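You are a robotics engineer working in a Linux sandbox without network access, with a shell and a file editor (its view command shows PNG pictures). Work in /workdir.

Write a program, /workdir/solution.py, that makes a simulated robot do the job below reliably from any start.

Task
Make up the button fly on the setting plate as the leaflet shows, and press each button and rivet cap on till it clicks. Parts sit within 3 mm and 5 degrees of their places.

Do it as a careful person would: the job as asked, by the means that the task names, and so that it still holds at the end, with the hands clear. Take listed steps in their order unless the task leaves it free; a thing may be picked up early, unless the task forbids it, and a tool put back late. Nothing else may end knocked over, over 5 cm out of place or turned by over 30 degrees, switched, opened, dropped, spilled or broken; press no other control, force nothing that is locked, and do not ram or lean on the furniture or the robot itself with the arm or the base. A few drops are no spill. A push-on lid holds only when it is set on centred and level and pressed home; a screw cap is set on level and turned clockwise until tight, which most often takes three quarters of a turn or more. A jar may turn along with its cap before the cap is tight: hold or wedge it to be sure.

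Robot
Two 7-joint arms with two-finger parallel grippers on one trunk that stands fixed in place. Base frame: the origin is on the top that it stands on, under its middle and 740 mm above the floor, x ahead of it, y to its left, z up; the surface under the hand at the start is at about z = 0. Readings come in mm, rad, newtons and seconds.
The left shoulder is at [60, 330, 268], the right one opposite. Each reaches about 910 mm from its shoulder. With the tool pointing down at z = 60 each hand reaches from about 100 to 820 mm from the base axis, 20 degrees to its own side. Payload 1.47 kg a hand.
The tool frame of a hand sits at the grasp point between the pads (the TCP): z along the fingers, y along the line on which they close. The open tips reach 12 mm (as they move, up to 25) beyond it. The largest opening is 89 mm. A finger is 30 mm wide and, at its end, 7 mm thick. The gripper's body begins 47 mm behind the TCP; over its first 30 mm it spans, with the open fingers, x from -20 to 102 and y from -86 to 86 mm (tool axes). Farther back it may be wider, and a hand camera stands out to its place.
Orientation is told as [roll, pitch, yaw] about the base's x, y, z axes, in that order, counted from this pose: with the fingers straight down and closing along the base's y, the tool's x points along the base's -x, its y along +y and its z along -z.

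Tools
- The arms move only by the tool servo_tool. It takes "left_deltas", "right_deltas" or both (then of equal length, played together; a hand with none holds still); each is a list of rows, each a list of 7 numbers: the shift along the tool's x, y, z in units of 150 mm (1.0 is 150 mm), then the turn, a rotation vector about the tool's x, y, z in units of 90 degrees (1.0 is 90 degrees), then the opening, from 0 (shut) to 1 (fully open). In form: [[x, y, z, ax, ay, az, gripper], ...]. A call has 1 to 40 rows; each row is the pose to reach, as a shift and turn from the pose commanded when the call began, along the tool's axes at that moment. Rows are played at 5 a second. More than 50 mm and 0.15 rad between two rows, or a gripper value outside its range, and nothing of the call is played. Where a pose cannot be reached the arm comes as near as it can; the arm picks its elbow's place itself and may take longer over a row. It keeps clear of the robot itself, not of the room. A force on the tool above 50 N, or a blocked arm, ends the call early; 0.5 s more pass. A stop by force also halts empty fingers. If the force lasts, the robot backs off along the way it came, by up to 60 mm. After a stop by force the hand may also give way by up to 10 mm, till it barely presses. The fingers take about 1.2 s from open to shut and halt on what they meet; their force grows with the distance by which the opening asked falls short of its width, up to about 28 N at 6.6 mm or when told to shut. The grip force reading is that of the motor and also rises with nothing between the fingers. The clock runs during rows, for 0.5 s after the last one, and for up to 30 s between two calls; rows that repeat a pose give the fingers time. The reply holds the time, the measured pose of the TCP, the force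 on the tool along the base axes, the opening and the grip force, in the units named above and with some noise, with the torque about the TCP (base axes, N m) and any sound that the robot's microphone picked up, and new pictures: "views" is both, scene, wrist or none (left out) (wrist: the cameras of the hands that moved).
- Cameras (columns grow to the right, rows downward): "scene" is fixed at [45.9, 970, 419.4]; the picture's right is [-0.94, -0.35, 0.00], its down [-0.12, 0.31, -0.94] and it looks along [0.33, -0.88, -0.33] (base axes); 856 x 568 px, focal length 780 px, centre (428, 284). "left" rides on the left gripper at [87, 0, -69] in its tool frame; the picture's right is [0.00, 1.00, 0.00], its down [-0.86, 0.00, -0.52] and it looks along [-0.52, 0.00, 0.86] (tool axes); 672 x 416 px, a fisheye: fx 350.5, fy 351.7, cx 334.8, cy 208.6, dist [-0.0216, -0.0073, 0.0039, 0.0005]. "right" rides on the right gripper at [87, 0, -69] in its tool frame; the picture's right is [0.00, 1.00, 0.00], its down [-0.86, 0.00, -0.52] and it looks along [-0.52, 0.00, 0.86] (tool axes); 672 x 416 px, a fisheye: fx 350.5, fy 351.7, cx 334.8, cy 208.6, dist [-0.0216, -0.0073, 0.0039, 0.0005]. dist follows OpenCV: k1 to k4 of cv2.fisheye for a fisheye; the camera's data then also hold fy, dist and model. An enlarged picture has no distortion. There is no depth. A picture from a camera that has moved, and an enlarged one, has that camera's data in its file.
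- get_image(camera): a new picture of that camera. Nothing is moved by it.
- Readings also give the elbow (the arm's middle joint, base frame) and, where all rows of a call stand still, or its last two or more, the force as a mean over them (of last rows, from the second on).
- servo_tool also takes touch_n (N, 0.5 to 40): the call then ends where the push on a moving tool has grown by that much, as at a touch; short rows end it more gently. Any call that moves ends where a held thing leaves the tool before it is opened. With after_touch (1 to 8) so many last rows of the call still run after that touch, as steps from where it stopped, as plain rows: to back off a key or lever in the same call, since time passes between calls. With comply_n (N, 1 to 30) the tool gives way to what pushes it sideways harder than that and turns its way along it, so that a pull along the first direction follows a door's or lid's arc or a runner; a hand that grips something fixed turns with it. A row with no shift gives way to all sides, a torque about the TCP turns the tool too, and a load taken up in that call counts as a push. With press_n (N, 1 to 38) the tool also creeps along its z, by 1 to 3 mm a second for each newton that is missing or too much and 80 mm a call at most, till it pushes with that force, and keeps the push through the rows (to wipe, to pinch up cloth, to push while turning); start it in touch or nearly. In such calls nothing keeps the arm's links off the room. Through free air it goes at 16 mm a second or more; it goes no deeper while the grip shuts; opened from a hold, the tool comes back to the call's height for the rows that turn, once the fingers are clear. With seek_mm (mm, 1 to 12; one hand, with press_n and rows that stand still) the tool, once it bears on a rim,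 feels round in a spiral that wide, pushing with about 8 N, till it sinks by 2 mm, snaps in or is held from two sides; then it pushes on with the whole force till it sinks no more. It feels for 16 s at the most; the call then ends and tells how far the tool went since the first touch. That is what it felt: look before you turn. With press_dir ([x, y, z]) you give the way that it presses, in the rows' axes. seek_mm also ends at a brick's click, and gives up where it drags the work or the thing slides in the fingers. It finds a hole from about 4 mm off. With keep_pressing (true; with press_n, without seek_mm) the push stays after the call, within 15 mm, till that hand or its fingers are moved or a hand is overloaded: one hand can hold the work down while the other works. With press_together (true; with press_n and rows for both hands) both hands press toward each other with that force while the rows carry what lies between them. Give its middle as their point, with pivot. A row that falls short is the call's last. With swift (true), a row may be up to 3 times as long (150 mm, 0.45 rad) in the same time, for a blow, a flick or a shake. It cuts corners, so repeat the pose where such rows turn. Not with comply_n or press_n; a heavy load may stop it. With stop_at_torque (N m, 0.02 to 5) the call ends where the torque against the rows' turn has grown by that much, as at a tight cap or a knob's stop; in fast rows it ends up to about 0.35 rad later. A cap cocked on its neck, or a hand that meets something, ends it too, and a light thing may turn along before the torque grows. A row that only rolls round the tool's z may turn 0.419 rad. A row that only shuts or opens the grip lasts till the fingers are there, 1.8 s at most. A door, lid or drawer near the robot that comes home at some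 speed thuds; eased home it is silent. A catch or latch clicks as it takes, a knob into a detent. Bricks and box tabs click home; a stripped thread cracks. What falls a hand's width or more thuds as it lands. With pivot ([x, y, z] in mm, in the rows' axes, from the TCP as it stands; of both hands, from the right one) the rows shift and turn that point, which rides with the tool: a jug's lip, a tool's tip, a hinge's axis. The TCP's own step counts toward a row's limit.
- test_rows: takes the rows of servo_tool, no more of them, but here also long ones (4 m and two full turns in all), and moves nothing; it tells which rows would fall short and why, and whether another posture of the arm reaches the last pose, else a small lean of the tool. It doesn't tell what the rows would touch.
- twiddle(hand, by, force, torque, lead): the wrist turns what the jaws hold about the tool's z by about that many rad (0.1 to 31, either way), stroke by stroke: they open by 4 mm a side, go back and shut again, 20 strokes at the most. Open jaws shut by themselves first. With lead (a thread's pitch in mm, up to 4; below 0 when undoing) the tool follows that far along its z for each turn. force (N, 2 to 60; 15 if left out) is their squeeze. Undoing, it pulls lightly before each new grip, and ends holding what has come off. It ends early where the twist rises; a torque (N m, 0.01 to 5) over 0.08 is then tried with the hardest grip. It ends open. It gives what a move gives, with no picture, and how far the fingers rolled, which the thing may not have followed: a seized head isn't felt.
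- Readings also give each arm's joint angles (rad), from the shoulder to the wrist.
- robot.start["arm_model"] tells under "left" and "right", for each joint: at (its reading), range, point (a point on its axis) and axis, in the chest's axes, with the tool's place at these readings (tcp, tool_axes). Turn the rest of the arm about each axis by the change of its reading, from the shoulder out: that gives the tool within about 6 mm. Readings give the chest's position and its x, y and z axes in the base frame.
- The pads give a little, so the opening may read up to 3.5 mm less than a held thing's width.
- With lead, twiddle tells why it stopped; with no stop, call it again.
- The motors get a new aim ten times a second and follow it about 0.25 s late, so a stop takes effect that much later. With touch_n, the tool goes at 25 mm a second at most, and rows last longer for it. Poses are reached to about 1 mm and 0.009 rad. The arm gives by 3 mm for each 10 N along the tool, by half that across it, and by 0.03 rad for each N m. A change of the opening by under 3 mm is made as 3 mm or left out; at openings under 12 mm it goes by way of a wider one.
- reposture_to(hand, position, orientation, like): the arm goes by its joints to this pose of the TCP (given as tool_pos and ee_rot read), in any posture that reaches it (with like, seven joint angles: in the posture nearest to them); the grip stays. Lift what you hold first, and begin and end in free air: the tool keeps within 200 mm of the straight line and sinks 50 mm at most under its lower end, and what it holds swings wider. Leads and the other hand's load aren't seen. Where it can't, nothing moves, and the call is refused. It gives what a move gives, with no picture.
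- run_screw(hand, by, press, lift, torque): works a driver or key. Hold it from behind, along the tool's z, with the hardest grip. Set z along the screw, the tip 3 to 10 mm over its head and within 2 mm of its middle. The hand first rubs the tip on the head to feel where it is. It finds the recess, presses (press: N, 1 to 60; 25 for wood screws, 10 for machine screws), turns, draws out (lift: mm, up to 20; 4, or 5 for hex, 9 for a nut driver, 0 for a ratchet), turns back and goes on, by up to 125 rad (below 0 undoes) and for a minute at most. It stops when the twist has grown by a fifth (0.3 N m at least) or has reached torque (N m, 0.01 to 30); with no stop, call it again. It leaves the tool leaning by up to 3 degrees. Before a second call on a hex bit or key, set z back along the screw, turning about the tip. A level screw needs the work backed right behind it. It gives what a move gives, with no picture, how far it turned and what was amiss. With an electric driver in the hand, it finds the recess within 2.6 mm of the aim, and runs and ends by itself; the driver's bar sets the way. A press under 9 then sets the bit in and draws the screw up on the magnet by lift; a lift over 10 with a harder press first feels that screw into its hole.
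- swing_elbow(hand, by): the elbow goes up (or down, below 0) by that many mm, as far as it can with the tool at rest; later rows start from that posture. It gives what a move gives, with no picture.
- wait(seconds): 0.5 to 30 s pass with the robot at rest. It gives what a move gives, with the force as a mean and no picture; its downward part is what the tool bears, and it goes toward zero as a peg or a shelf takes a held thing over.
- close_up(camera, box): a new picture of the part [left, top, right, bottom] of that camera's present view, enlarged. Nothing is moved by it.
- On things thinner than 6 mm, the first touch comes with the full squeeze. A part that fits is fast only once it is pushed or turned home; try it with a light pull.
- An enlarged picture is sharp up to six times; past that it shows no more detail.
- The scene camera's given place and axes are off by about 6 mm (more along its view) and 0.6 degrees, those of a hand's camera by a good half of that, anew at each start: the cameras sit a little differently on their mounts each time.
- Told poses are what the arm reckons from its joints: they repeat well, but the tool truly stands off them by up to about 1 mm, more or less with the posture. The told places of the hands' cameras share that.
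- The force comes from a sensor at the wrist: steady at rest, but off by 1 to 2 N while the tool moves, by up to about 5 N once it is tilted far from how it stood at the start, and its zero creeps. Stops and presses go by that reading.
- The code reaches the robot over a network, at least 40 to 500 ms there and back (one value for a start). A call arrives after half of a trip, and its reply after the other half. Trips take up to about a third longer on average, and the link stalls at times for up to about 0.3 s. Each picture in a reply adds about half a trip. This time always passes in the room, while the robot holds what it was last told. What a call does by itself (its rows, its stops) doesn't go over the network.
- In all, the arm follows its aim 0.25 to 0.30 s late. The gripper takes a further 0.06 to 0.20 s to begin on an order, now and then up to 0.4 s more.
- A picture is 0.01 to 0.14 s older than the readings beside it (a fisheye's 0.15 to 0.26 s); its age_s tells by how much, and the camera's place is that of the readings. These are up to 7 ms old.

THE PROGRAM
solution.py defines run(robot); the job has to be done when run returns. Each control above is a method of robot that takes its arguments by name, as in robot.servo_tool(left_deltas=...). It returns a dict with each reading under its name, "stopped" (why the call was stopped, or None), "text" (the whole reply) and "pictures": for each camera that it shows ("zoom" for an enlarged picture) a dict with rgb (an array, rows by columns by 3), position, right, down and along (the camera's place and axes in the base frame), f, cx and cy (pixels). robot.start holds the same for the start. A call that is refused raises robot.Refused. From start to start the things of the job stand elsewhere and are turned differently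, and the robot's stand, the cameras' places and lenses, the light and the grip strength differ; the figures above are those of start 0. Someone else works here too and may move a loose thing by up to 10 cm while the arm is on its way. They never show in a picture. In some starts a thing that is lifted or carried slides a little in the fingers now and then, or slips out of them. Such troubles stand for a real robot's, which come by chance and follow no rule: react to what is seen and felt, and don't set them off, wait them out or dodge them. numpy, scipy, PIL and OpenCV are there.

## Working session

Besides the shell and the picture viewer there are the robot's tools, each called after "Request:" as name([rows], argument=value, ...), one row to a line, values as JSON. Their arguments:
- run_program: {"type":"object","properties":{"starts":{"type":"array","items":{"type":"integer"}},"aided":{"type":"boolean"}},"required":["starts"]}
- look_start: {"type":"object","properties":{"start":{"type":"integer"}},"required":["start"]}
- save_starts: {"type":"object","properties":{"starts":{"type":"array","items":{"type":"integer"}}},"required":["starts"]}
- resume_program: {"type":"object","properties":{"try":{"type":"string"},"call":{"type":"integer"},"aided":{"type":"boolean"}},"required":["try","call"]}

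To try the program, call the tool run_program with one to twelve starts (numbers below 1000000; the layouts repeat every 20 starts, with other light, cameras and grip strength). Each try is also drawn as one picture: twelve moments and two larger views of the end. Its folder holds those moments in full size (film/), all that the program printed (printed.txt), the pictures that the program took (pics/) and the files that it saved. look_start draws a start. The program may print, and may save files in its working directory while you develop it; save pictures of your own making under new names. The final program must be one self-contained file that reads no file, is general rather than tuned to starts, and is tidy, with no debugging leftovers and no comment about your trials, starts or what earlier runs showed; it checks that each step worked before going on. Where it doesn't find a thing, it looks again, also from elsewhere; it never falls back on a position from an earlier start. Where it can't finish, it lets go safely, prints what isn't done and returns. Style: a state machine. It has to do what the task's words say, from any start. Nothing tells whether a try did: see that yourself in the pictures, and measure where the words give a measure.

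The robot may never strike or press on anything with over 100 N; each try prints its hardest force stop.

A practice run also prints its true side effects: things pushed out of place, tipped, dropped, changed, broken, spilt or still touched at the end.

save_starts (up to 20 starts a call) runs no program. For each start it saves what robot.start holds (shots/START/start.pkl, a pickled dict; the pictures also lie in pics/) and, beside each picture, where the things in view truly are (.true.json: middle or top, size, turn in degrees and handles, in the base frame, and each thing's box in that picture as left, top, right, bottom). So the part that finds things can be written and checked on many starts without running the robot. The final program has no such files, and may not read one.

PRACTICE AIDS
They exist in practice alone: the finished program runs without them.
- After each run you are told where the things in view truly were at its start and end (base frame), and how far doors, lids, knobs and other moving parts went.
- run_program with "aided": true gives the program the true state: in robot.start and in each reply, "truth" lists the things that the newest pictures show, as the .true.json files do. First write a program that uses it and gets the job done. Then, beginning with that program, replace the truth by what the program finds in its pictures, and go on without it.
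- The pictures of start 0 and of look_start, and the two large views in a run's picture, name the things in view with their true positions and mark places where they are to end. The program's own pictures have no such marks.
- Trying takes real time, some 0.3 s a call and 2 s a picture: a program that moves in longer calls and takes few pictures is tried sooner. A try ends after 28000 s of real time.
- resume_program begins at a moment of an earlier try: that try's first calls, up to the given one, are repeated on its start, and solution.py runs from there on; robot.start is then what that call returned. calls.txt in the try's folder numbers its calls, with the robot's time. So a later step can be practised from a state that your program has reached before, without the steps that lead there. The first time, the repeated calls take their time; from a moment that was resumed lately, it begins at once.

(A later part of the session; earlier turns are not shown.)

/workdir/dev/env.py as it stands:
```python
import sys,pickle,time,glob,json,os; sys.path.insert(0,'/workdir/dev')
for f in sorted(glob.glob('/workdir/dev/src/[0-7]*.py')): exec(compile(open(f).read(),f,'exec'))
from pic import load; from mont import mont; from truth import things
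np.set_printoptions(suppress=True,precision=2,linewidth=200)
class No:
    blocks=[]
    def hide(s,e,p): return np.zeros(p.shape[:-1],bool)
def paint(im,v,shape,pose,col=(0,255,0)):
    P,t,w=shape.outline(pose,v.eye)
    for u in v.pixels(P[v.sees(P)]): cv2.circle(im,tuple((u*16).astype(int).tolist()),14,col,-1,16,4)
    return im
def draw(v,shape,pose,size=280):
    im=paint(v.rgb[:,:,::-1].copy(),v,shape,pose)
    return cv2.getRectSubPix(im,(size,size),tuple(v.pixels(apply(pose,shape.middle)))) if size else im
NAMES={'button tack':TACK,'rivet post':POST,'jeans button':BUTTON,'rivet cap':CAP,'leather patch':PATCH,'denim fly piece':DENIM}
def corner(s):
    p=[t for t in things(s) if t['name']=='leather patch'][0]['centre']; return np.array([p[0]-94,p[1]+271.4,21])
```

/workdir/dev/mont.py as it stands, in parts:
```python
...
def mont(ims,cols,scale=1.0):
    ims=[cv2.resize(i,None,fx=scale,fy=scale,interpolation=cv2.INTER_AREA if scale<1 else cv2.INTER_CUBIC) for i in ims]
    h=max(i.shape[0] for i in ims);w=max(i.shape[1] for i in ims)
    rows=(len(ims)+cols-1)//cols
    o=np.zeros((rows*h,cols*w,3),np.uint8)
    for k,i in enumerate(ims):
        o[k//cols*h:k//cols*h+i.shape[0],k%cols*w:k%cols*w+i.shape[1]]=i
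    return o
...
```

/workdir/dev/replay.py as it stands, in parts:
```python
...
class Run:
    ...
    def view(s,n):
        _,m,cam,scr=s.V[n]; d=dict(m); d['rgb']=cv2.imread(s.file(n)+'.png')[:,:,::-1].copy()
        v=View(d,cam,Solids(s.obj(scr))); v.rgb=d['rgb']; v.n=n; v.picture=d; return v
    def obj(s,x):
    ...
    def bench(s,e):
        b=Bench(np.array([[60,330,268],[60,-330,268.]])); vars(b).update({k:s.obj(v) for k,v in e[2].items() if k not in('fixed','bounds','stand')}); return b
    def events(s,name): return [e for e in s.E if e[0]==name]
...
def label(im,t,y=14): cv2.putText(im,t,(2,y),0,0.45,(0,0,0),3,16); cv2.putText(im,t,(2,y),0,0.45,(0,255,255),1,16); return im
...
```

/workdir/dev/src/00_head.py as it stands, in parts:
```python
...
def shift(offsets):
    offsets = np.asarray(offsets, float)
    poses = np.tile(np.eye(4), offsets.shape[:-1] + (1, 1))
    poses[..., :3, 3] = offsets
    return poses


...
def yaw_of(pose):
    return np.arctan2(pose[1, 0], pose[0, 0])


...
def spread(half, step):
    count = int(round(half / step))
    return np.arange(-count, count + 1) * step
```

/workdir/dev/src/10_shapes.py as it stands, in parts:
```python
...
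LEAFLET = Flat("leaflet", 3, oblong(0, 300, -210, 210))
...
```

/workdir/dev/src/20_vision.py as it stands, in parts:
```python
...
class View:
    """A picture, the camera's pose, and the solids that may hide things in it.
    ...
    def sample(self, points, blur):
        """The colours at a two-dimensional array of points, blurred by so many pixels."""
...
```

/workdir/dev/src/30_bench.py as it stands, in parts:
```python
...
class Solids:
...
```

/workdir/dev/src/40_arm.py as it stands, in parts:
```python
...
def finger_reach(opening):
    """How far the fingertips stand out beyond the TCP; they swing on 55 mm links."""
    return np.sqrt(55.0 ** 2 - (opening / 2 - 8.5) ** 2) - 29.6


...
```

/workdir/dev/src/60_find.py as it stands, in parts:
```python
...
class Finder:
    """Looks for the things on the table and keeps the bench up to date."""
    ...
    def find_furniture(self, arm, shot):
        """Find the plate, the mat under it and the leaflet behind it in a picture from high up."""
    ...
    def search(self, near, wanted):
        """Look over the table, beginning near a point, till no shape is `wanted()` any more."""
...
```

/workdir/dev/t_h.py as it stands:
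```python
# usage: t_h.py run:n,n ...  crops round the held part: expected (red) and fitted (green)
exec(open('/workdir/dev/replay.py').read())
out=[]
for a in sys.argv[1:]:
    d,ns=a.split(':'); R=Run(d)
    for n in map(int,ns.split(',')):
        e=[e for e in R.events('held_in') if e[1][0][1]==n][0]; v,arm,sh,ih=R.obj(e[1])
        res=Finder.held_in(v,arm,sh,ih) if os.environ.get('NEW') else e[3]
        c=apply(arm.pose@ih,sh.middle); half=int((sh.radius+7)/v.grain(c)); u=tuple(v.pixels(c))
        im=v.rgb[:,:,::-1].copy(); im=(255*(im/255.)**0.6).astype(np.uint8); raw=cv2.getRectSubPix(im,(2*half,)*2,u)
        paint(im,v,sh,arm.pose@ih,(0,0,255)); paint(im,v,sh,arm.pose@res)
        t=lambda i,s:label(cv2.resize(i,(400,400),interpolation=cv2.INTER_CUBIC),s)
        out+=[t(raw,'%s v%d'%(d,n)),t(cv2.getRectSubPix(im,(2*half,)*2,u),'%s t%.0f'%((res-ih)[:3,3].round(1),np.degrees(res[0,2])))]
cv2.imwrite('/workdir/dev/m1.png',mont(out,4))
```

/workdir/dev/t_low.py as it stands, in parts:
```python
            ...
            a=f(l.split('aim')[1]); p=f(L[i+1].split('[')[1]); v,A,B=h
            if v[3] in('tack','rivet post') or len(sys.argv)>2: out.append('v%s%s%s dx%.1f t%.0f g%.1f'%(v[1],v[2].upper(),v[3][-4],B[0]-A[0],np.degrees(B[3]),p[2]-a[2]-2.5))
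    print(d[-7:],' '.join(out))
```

View /workdir/dev/m1.png

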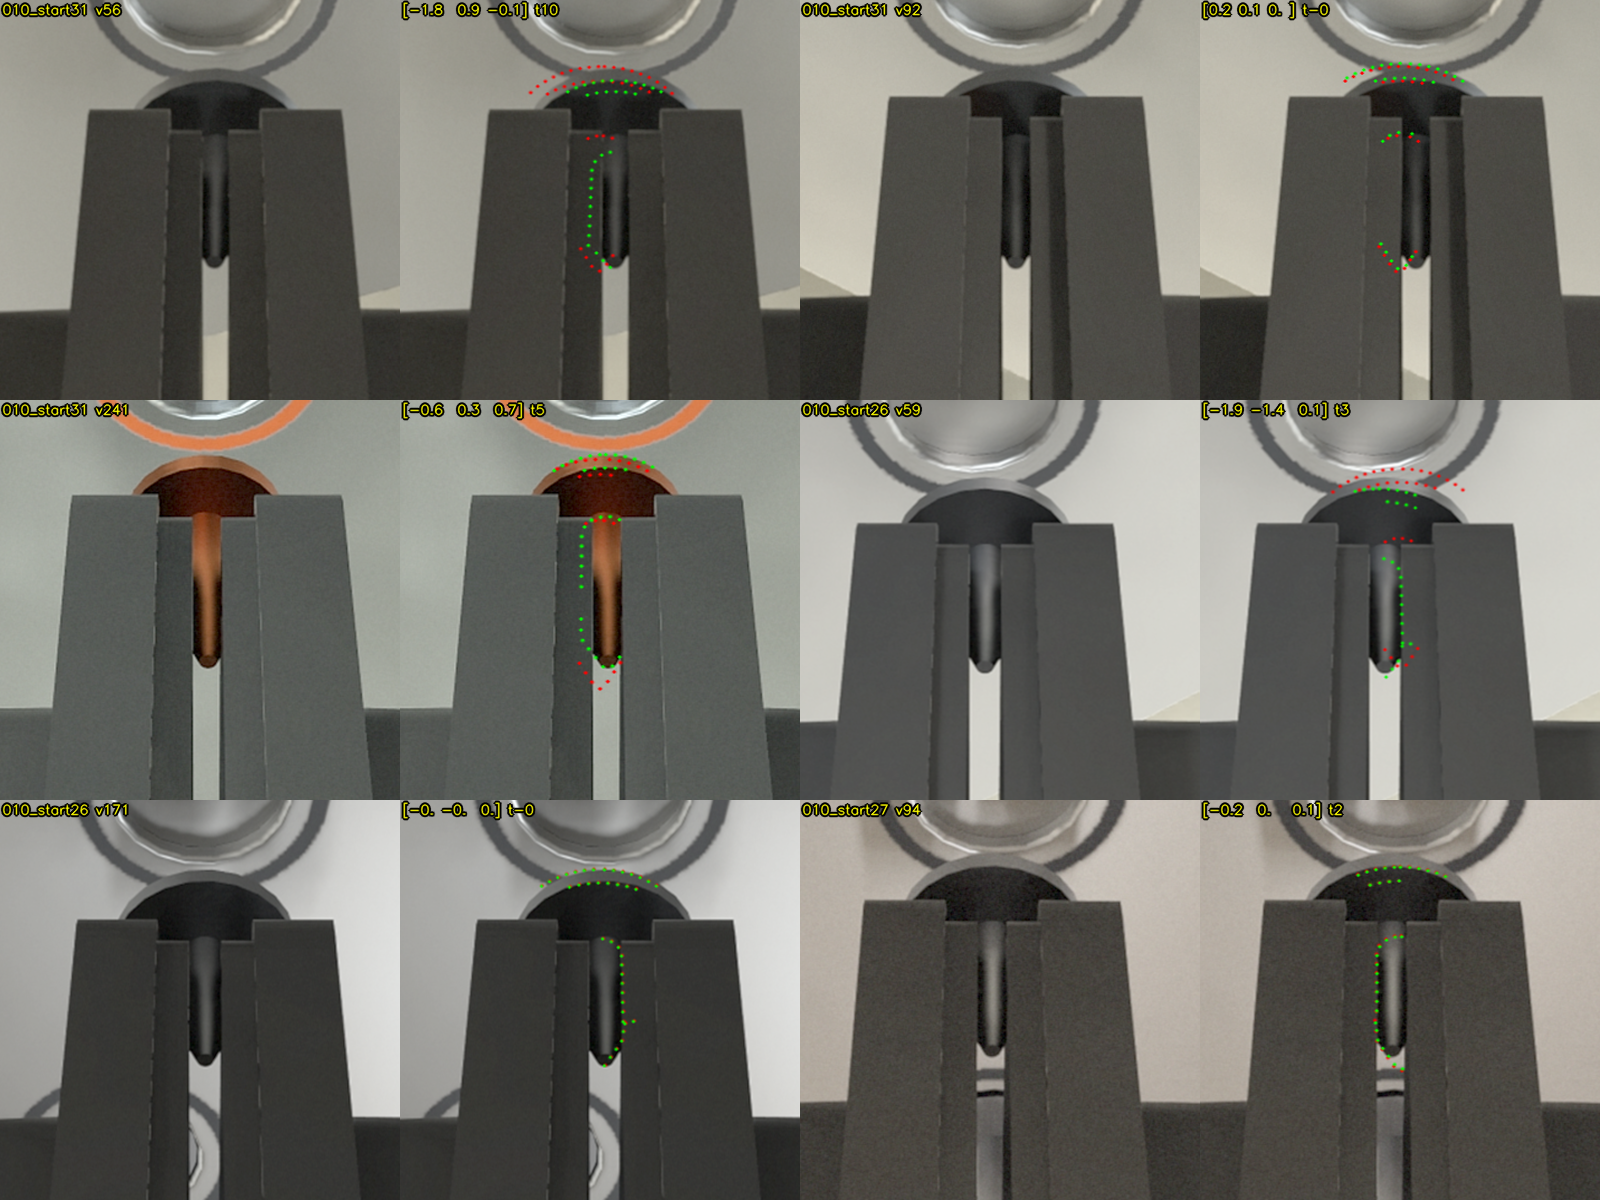

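```bash
cd /workdir/dev; cat > t_fing.py <<'EOF'
exec(open('/workdir/dev/replay.py').read())
# measure the finger outline in held-pin views, in the calibrated tool frame on the plane x=15
rows=[]
for d in sorted(glob.glob('/workdir/runs/010_start*'))+sorted(glob.glob('/workdir/runs/007_start*')):
    R=Run(d.split('/')[-1]); done=collections.Counter()
    for e in R.events('held_in'):
        if e[1][2][1] not in('tack','rivet post'): continue
        side=e[1][1][1]['side']; done[side]+=1
        if done[side]>2: continue
        v,arm,sh,ih=R.obj(e[1]); w=View(v.picture,arm.mount,Solids([])); tip=finger_reach(arm.width); g=arm.width/2
        def edge(p,n,half=3):
            t=spread(half,0.05); c=w.sample((np.array(p)+t[:,None]*np.array(n))[None],1.0)[0,:,0]; return t[1:-1][(c[2:]-c[:-2]).argmax()]
        ys=np.array([[edge((15,s*(g+7),tip-b),(0,s,0)) for b in (3,8,13,18)] for s in(1,-1)])
        y=((ys[0]-ys[1])/2); z=[edge((15,y[0]+s*(g+5.8),tip),(0,0,1),4) for s in(1,-1)]
        print(d[-7:],side[0],'y',y,'half',ys.mean(0),'z',np.array(z),arm.width)
        if done[side]==1: rows.append(np.r_[y,ys.mean(0),z])
print(np.mean(rows,0),np.std(rows,0),len(rows))
EOF
python t_fing.py
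```

```text
start22 l y [-0.23 -0.23 -0.23 -0.25] half [-0.28 -0.28 -0.28 -0.3 ] z [-1.3  -1.35] 2.7
start22 l y [-0.23 -0.23 -0.25 -0.25] half [-0.28 -0.28 -0.3  -0.3 ] z [-1.3 -1.3] 2.7
start22 r y [0.65 0.65 0.7  0.73] half [-0.3  -0.3  -0.3  -0.33] z [-1.5 -1.6] 2.7
start22 r y [0.7  0.7  0.75 0.75] half [-0.3 -0.3 -0.3 -0.3] z [-1.55 -1.7 ] 2.7
start25 l y [-0.2  -0.2  -0.2  -0.25] half [-0.45 -0.45 -0.45 -0.45] z [-1.1 -1.1] 2.8
start25 l y [-0.2 -0.2 -0.2 -0.2] half [-0.45 -0.45 -0.45 -0.45] z [-1.15 -1.15] 2.8
start26 l y [-0.95 -0.98 -1.02 -1.08] half [-0.45 -0.48 -0.47 -0.47] z [-2.55 -2.3 ] 2.9
start26 l y [-0.98 -0.98 -1.05 -1.08] half [-0.62 -0.62 -0.65 -0.63] z [-2.5 -2.3] 2.9
start26 r y [-0.07 -0.1  -0.12 -0.12] half [-0.38 -0.35 -0.38 -0.38] z [-1.   -0.95] 2.9
start26 r y [-0.07 -0.07 -0.12 -0.12] half [-0.38 -0.38 -0.38 -0.38] z [-1.05 -0.95] 2.9
start27 l y [0.45 0.45 0.5  0.5 ] half [-0.35 -0.35 -0.35 -0.35] z [-1.45 -1.4 ] 2.8
start27 l y [0.5 0.5 0.5 0.5] half [-0.45 -0.45 -0.45 -0.45] z [-1.5  -1.45] 2.8
start27 r y [0. 0. 0. 0.] half [-0.35 -0.35 -0.35 -0.35] z [-1.35 -1.45] 2.8
start27 r y [0. 0. 0. 0.] half [-0.35 -0.35 -0.35 -0.35] z [-1.4 -1.4] 2.8
start28 r y [-0.02 -0.02 -0.02 -0.02] half [-0.47 -0.47 -0.47 -0.47] z [-1.05 -1.  ] 2.9
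start28 r y [0. 0. 0. 0.] half [-0.55 -0.55 -0.55 -0.55] z [-1.05 -1.  ] 2.9
start28 l y [0.28 0.25 0.28 0.28] half [-0.53 -0.55 -0.53 -0.53] z [-1.15 -1.15] 2.9
start28 l y [0.3 0.3 0.3 0.3] half [-0.55 -0.55 -0.55 -0.55] z [-1.15 -1.2 ] 2.9
start29 l y [-0.1 -0.1 -0.1 -0.1] half [-0.25 -0.25 -0.25 -0.25] z [-1.5 -1.5] 2.6
start29 l y [-0.08 -0.08 -0.1  -0.1 ] half [-0.23 -0.23 -0.25 -0.25] z [-1.45 -1.55] 2.6
start29 r y [-0.08 -0.08 -0.08 -0.08] half [-0.33 -0.33 -0.33 -0.33] z [-1.35 -1.35] 2.6
start29 r y [-0.08 -0.08 -0.1  -0.08] half [-0.33 -0.33 -0.3  -0.33] z [-1.35 -1.35] 2.6
start30 r y [0.45 0.48 0.48 0.5 ] half [-0.4  -0.38 -0.38 -0.4 ] z [-2.05 -2.1 ] 2.8
start30 r y [0.53 0.55 0.55 0.6 ] half [-0.47 -0.5  -0.5  -0.5 ] z [-2.1 -2.2] 2.8
start30 l y [0.15 0.15 0.17 0.17] half [-0.5  -0.5  -0.48 -0.48] z [-1.25 -1.25] 2.8
start30 l y [0.17 0.17 0.17 0.2 ] half [-0.48 -0.48 -0.48 -0.5 ] z [-1.2 -1.3] 2.8
start31 l y [1.05 1.1  1.12 1.8 ] half [-0.5  -0.5  -0.53  0.1 ] z [-0.5 -0.6] 2.9
start31 l y [ 1.02  1.05  1.08 -0.7 ] half [-0.53 -0.5  -0.53  1.3 ] z [-0.4 -0.6] 2.9
start31 r y [0.42 0.42 0.45 0.45] half [-0.57 -0.57 -0.55 -0.55] z [-1.35 -1.25] 2.9
start31 r y [0.45 0.45 0.45 0.5 ] half [-0.55 -0.55 -0.55 -0.55] z [-1.35 -1.35] 2.9
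start33 l y [-0.02 -0.02 -0.02 -0.02] half [-0.33 -0.33 -0.33 -0.33] z [-1.15 -1.25] 2.8
start33 l y [-0.02 -0.02 -0.02 -0.02] half [-0.33 -0.33 -0.33 -0.33] z [-1.15 -1.25] 2.8
start33 r y [0.62 0.62 0.62 0.65] half [-0.33 -0.33 -0.33 -0.35] z [-1. -1.] 2.8
start33 r y [0.62 0.62 0.65 0.68] half [-0.33 -0.33 -0.3  -0.32] z [-1.1 -1.1] 2.8
start34 l y [0.18 0.2  0.18 0.18] half [-0.43 -0.4  -0.43 -0.43] z [-1.1 -1.2] 2.8
start34 l y [0.17 0.17 0.17 0.17] half [-0.33 -0.33 -0.33 -0.33] z [-1.05 -1.1 ] 2.8
start34 r y [-0.23 -0.25 -0.28 -0.3 ] half [-0.23 -0.25 -0.23 -0.25] z [-0.25  0.  ] 2.8
start34 r y [-0.25 -0.25 -0.28 -0.3 ] half [-0.25 -0.25 -0.28 -0.25] z [-0.2  -0.05] 2.8
start35 l y [0.4  0.42 0.42 0.45] half [-0.45 -0.48 -0.48 -0.45] z [-1.3  -1.45] 2.7
start35 l y [0.35 0.4  0.4  0.4 ] half [-0.3 -0.3 -0.3 -0.3] z [-1.2  -1.35] 2.7
start36 r y [0.08 0.05 0.05 0.08] half [-0.53 -0.55 -0.55 -0.53] z [-1.45 -1.35] 2.9
start36 r y [ 0.05  0.07  0.07 -0.43] half [-0.35 -0.38 -0.38  0.12] z [-1.45 -1.35] 2.9
start36 l y [0.6  0.63 0.63 0.65] half [-0.55 -0.53 -0.53 -0.55] z [-1.  -1.1] 2.9
_start1 r y [-0.23 -0.23 -0.23 -0.28] half [-0.48 -0.48 -0.48 -0.47] z [-1.15 -1.1 ] 2.9
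_start1 r y [-0.25 -0.25 -0.25 -0.28] half [-0.55 -0.55 -0.55 -0.53] z [-1.15 -1.05] 2.9
_start1 l y [0.35 0.35 0.35 0.38] half [-0.4  -0.4  -0.4  -0.38] z [-1.4  -1.35] 2.9
_start1 l y [0.38 0.38 0.38 0.38] half [-0.48 -0.48 -0.48 -0.48] z [-1.45 -1.4 ] 2.9
_start2 l y [0.1 0.1 0.1 0.1] half [-0.55 -0.55 -0.55 -0.55] z [-1.1 -1.1] 2.9
_start2 l y [0.1  0.08 0.08 0.08] half [-0.5  -0.48 -0.48 -0.48] z [-1.1  -1.05] 2.9
_start2 r y [0.1 0.1 0.1 0.1] half [-0.4 -0.4 -0.4 -0.4] z [-1.4 -1.3] 2.9
_start2 r y [0.07 0.07 0.05 0.05] half [-0.38 -0.38 -0.4  -0.4 ] z [-1.35 -1.3 ] 2.9
_start7 l y [0.28 0.28 0.28 0.3 ] half [-0.43 -0.43 -0.43 -0.4 ] z [-1.05 -1.05] 2.8
_start7 l y [0.28 0.3  0.3  0.3 ] half [-0.43 -0.4  -0.4  -0.4 ] z [-1.05 -1.1 ] 2.8
[ 0.15  0.15  0.15  0.18 -0.41 -0.41 -0.41 -0.39 -1.25 -1.24] [0.38 0.39 0.4  0.49 0.09 0.1  0.09 0.13 0.41 0.41] 27
```

```bash
cd /workdir/dev; cat > t_leaf.py <<'EOF'
exec(open('/workdir/dev/replay.py').read())
out=[]
for d in sorted(sum((glob.glob('/workdir/runs/%s'%a) for a in sys.argv[1:]),[])):
    R=Run(d.split('/')[-1]); b=R.bench(R.E[-1]); c=b.plate.pose
    if os.environ.get('NEW'):
        e=R.events('find_furniture')[-1]; arm=R.obj(e[1][0]); v=R.view(1); v.camera=shift(arm.bias)@e[1][1][1]@arm.mount; v.eye=v.camera[:3,3]
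        arm.view=lambda *a:v; t0=time.time(); ok=Finder(b,None).find_furniture(arm,None); print(ok,'%.1fs'%(time.time()-t0),end=' ')
    print(d[-11:],'mat',(b.mat.pose-c)[:3,3]-(-6,-73,-12),'leaflet',(b.leaflet.pose-c)[:3,3],'%.1f'%np.degrees(yaw_of(b.leaflet.pose)))
    v=R.view(1); im=v.rgb[:,:,::-1].copy(); v.screens=No(); paint(im,v,LEAFLET,b.leaflet.pose); out.append(label(cv2.resize(im,None,fx=.6,fy=.6,interpolation=cv2.INTER_AREA),d[-7:]))
cv2.imwrite('/workdir/dev/m1.png',mont(out[-12:],4))
EOF
python t_leaf.py '008*' '010*'
```

```text
008_start10 mat [ 0.64  1.31 -0.  ] leaflet [181.39 -18.9  -19.  ] -0.1
008_start11 mat [-0.93  4.75 -0.  ] leaflet [168.42  14.38 -19.  ] -0.3
008_start14 mat [ 2.6  2.1 -0. ] leaflet [207.44 -71.05 -19.  ] -1.5
008_start15 mat [ 1.9  1.9 -0. ] leaflet [180.54 -49.53 -19.  ] 1.3
008_start16 mat [ 0.32  2.53 -0.  ] leaflet [170.39 -90.85 -19.  ] 0.3
008_start18 mat [-1.15  4.74 -0.  ] leaflet [179.83 -29.06 -19.  ] 1.5
008_start19 mat [ 1.98  1.95 -0.  ] leaflet [172.92 -84.18 -19.  ] -1.2
/008_start2 mat [ 1.08  1.63 -0.  ] leaflet [ 170.38 -109.83  -19.  ] 0.8
/008_start4 mat [ 2.28  3.83 -0.  ] leaflet [167.44 -23.   -19.  ] -0.2
/008_start6 mat [-0.85  1.32 -0.  ] leaflet [179.77 -83.35 -19.  ] -1.5
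/008_start7 mat [ 1.52  1.64 -0.  ] leaflet [179.14 -75.87 -19.  ] -0.1
/008_start9 mat [2.09 0.58 0.  ] leaflet [186.64  14.32 -19.  ] 0.8
010_start22 mat [ 4.81  1.58 -0.  ] leaflet [ 171.76 -111.77  -19.  ] 1.2
010_start25 mat [ 2.32  1.64 -0.  ] leaflet [ 168.3  -113.29  -19.  ] 1.0
010_start26 mat [ 2.91  1.98 -0.  ] leaflet [179.07 -83.6  -19.  ] -1.6
010_start27 mat [ 2.05  4.47 -0.  ] leaflet [179.1  -72.05 -19.  ] -0.0
010_start28 mat [ 0.76  2.83 -0.  ] leaflet [176.12 -43.37 -19.  ] -1.5
010_start29 mat [-0.4   1.25  0.  ] leaflet [145.26 -16.75 -19.  ] 0.9
010_start30 mat [2.69 1.89 0.  ] leaflet [183.2  -18.89 -19.  ] -0.1
010_start31 mat [-1.15  1.95 -0.01] leaflet [168.17  14.48 -19.  ] -0.4
010_start33 mat [ 1.72 -1.86  0.  ] leaflet [ 173.71 -106.44  -19.  ] 0.9
010_start34 mat [ 2.02  1.73 -0.  ] leaflet [164.4  -40.78 -19.  ] 0.1
010_start35 mat [-0.07  2.   -0.  ] leaflet [181.53 -45.83 -19.  ] 1.6
010_start36 mat [0.63 1.55 0.  ] leaflet [170.73 -91.06 -19.  ] 0.2
```

View /workdir/dev/m1.png

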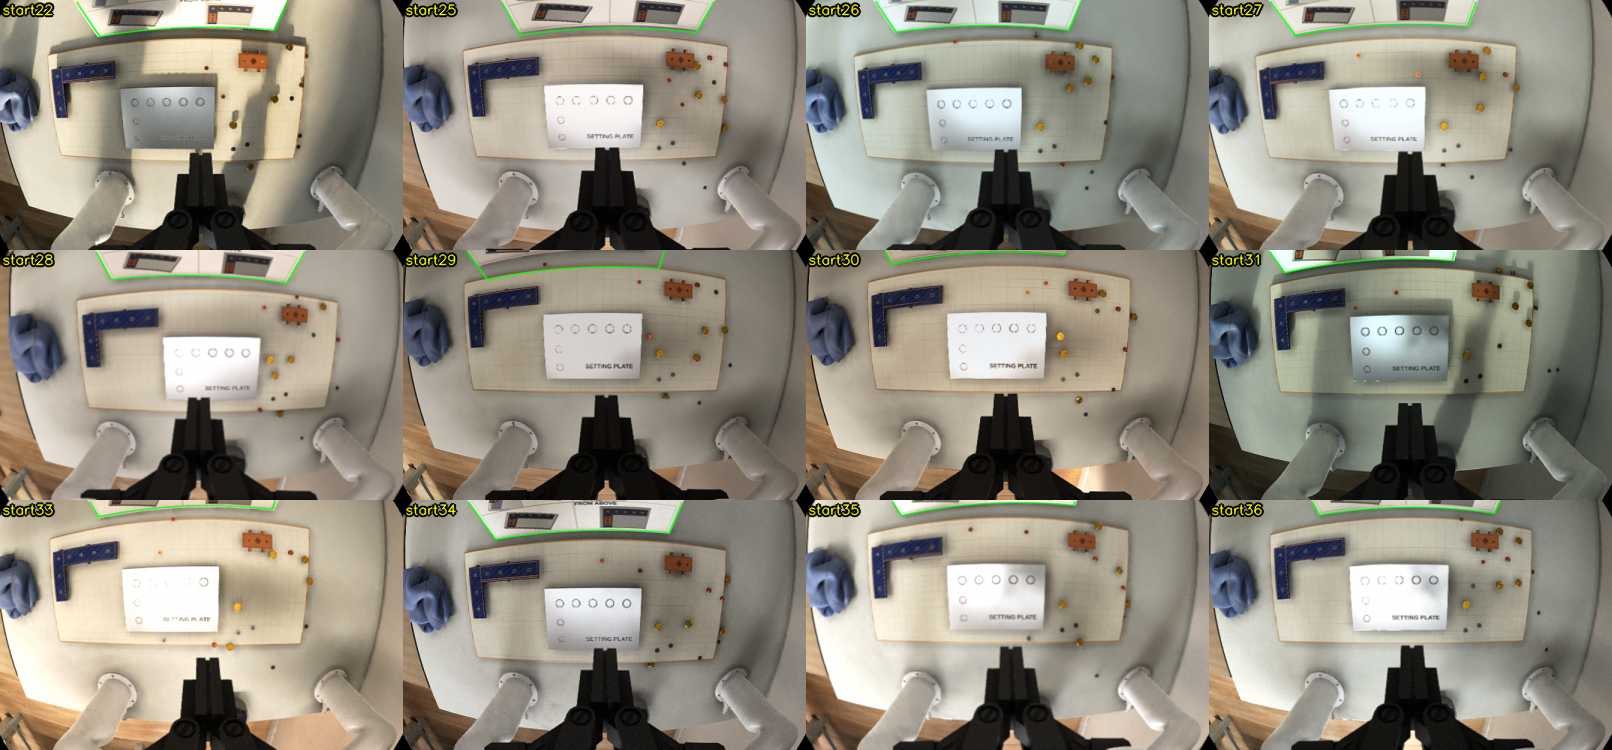

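```bash
cd /workdir/dev; cat > t_hall.py <<'EOF'
import re,sys,glob,numpy as np
f=lambda s:np.array([float(x) for x in re.findall(r'-?\d+\.?\d*',s)])
for d in sorted(glob.glob('/workdir/runs/%s_start*'%sys.argv[1])):
    L=open(d+'/log.txt').read().split('\n'); st=''; out=[]
    for i,l in enumerate(L):
        m=re.match(r'\s*[\d.]+ ([A-Z_]+) real',l)
        if m:
            st=m[1]
            if st=='PRESS_ON_TOP': out.append('TOP')
        if ' held_in ' in l:
            a,b=l.split('->'); v=re.search(r'\[v(\d+) (\w)\w+ ([a-z ]+) \[',a); A=f(a.split('[',2)[2]); B=f(b); pin=v[3] in('tack','rivet post')
            if not pin: out.append('| v%s%s%s (%.1f %.1f %.1f)t%.0f'%(v[1],v[2].upper(),v[3].split()[-1][0],*(B-np.r_[A,0])[:3],np.degrees(B[3])))
        if st=='LOWER' and ' aim ' in l and not pin:
            a=f(l.split('aim')[1]); p=f(L[i+1].split('[')[1]); out.append('g%.1f'%(p[2]-a[2]-2.5))
        if 'heard' in l: out.append('%s@%.0f'%(l.split('heard:')[1].split()[0],f(L[i-2].split(' F ')[-1])[2]))
    print(d[-7:],' '.join(out))
EOF
python t_hall.py 010
```

```text
start22 | v100Ld (-0.1 -0.4 1.7)t0 g0.4 | v103Rp (-1.2 0.6 0.8)t-1 g0.7 | v106Rb (0.2 0.7 0.1)t-0 g0.6 snap@18 | v108Rb (0.2 0.7 0.1)t-0 g0.9 snap@7 | v110Rb (-0.0 0.6 0.1)t-0 g1.2 snap@18 | v112Rb (0.0 0.6 0.1)t-0 g0.8 snap@20 | v120Rb (-0.3 0.6 -0.0)t-0 g0.9 snap@9 | v122Rc (0.4 0.7 -0.1)t-0 g1.0 snap@21 | v126Rc (0.9 0.7 -0.9)t-1 | v128Rc (0.9 0.7 -0.9)t-1 g1.9 snap@7
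start25 
start26 | v269Ld (-1.0 -0.8 1.6)t0 g0.5 | v272Rp (-0.2 -0.1 -0.0)t0 g1.3 | v275Rb (-0.4 -0.0 0.7)t-0 g0.8 snap@7 | v277Rb (-0.3 -0.0 0.7)t-0 g0.6 snap@18 | v279Rb (-0.2 -0.2 0.6)t-0 g0.7 snap@17 | v284Rb (0.2 -0.1 0.1)t-0 g0.9 snap@8 | v286Rb (0.3 -0.1 0.1)t-0 g0.7 snap@23 | v288Rc (1.6 -0.0 -1.4)t-0 | v290Rc (1.2 -0.0 -1.0)t-1 | v292Rc (1.1 -0.1 -0.8)t-0 g1.8 snap@8 | v296Rc (0.7 -0.1 -0.0)t-0 g1.3 snap@7
start27 | v122Ld (-0.2 0.2 0.4)t-0 g1.4 | v125Rp (1.1 0.0 -0.2)t3 g2.1 | v128Rb (0.0 0.0 0.1)t-0 g0.9 snap@23 | v130Rb (0.1 -0.0 0.1)t-0 g1.1 snap@25 | v132Rb (-0.1 -0.0 -0.0)t-0 g0.9 snap@8 | v134Rb (0.1 -0.1 0.1)t-0 g1.3 snap@7 | v136Rb (0.0 -0.0 0.1)t0 g1.7 snap@7 | v138Rc (1.1 0.1 -0.9)t-0 g2.0 snap@230 | v140Rc (0.3 0.1 -0.1)t0 g1.1 TOP snap@17
start28 
start29 
start30 | v111Ld (0.1 -0.1 1.9)t0 g-0.3 | v114Lp (0.4 0.1 -0.2)t1 g1.3 | v117Lb (0.2 0.1 0.0)t-0 g1.1 snap@18 | v122Lb (0.2 0.1 0.1)t-0 g1.3 snap@8 | v124Rb (-0.3 0.5 0.0)t-0 g0.9 snap@18 | v130Rb (-0.1 0.5 0.1)t-1 g1.0 snap@15 | v144Rb (-0.1 0.4 0.1)t-0 g1.1 snap@24 | v146Rc (0.7 0.5 -1.1)t-1 g2.1 TOP snap@24 | v148Rc (0.8 0.6 -0.6)t-1 g2.2 snap@8
start31 | v264Ld (0.3 0.4 1.2)t1 g1.6 | v267Lp (0.1 1.0 -0.0)t-1 g1.4 | v270Lb (-0.2 0.9 0.8)t0 g0.5 snap@8 | v272Lb (-0.4 1.0 1.1)t0 | v274Lb (-0.5 1.0 1.0)t0 | v276Lb (-0.6 1.0 0.9)t0 g0.0 snap@9 | v278Lb (-0.6 0.9 1.1)t1 | v280Lb (-0.7 0.9 1.1)t1 | v282Lb (-0.1 1.0 0.2)t-0 g0.8 snap@10 | v284Rb (-0.4 0.3 0.4)t0 g0.6 snap@9 | v288Rb (-0.6 0.4 0.6)t0 g0.6 snap@9 | v290Rc (0.7 0.4 -0.9)t-0 g2.2 snap@18 | v298Rc (-0.0 0.4 -0.0)t0 g1.1 snap@8
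start33 | v152Ld (-0.3 -0.0 0.9)t-0 g1.3 | v155Lp (-0.1 -0.0 0.1)t1 g2.0 | v158Lb (-0.1 0.0 0.4)t-0 g1.1 snap@24 | v160Lb (0.0 0.1 0.1)t-0 g1.1 snap@15 | v162Lb (-0.1 0.1 0.4)t-0 g0.9 snap@8 | v164Lb (0.2 -0.0 0.1)t-1 g1.1 snap@7 | v167Lb (0.1 -0.0 0.0)t-0 g0.9 snap@9 | v169Lc (0.7 0.1 -0.6)t-1 g1.7 snap@8 | v172Rc (0.6 0.6 -0.0)t0 g0.8 TOP snap@15
start34 | v115Ld (-0.6 0.2 2.0)t1 g-0.6 | v118Rp (-0.2 -0.4 0.2)t-0 g1.5 | v121Rb (-0.2 -0.3 0.8)t0 g0.3 snap@19 | v123Rb (0.4 -0.2 0.1)t-0 g1.0 snap@14 | v125Lb (0.2 0.2 0.1)t-0 g1.2 snap@25 | v127Rb (-0.3 -0.3 0.0)t-0 g1.1 snap@18 | v131Rb (0.1 -0.2 0.1)t-0 g1.1 snap@18 | v133Rc (1.0 -0.4 -0.8)t-0 g1.6 TOP snap@18 | v135Rc (0.3 -0.3 -0.0)t-0 g0.9 snap@8
start35 | v177Ld (-0.0 -0.2 0.1)t1 g1.8 | v180Lp (0.3 0.3 -0.0)t1 g1.1 | v183Lb (0.3 0.4 0.1)t-0 g1.1 snap@17 | v185Lb (0.0 0.3 0.1)t-0 g1.0 snap@18 | v187Lb (0.1 0.4 0.1)t-0 g0.9 snap@18 | v192Rb (-0.2 0.5 0.1)t-0 g0.9 snap@20 | v195Rb (-0.0 0.5 0.1)t-0 g1.1 snap@21 | v197Rc (1.0 0.5 -1.2)t-0 | v199Rc (1.3 0.5 -1.2)t-0 | v201Rc (1.4 0.5 -1.0)t-1 | v203Rc (1.0 0.5 -1.0)t-1 | v205Rc (1.0 0.5 -1.2)t-0 | v207Rc (0.9 0.5 -1.2)t-0 | v209Rc (1.2 0.6 -1.1)t-0 | v211Rc (1.1 0.5 -1.4)t-0 | v213Rc (1.0 0.6 -1.1)t-0 | v215Rc (1.0 0.6 -0.9)t-0 g2.2 TOP snap@23 | v217Rc (0.4 0.6 -0.0)t-0 g1.1 snap@179
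start36 
```

```bash
cd /workdir/dev; python t_h.py 010_start35:199,217 010_start31:278 010_start26:288 010_start27:138 010_start34:121
```

```text
(no output)
```

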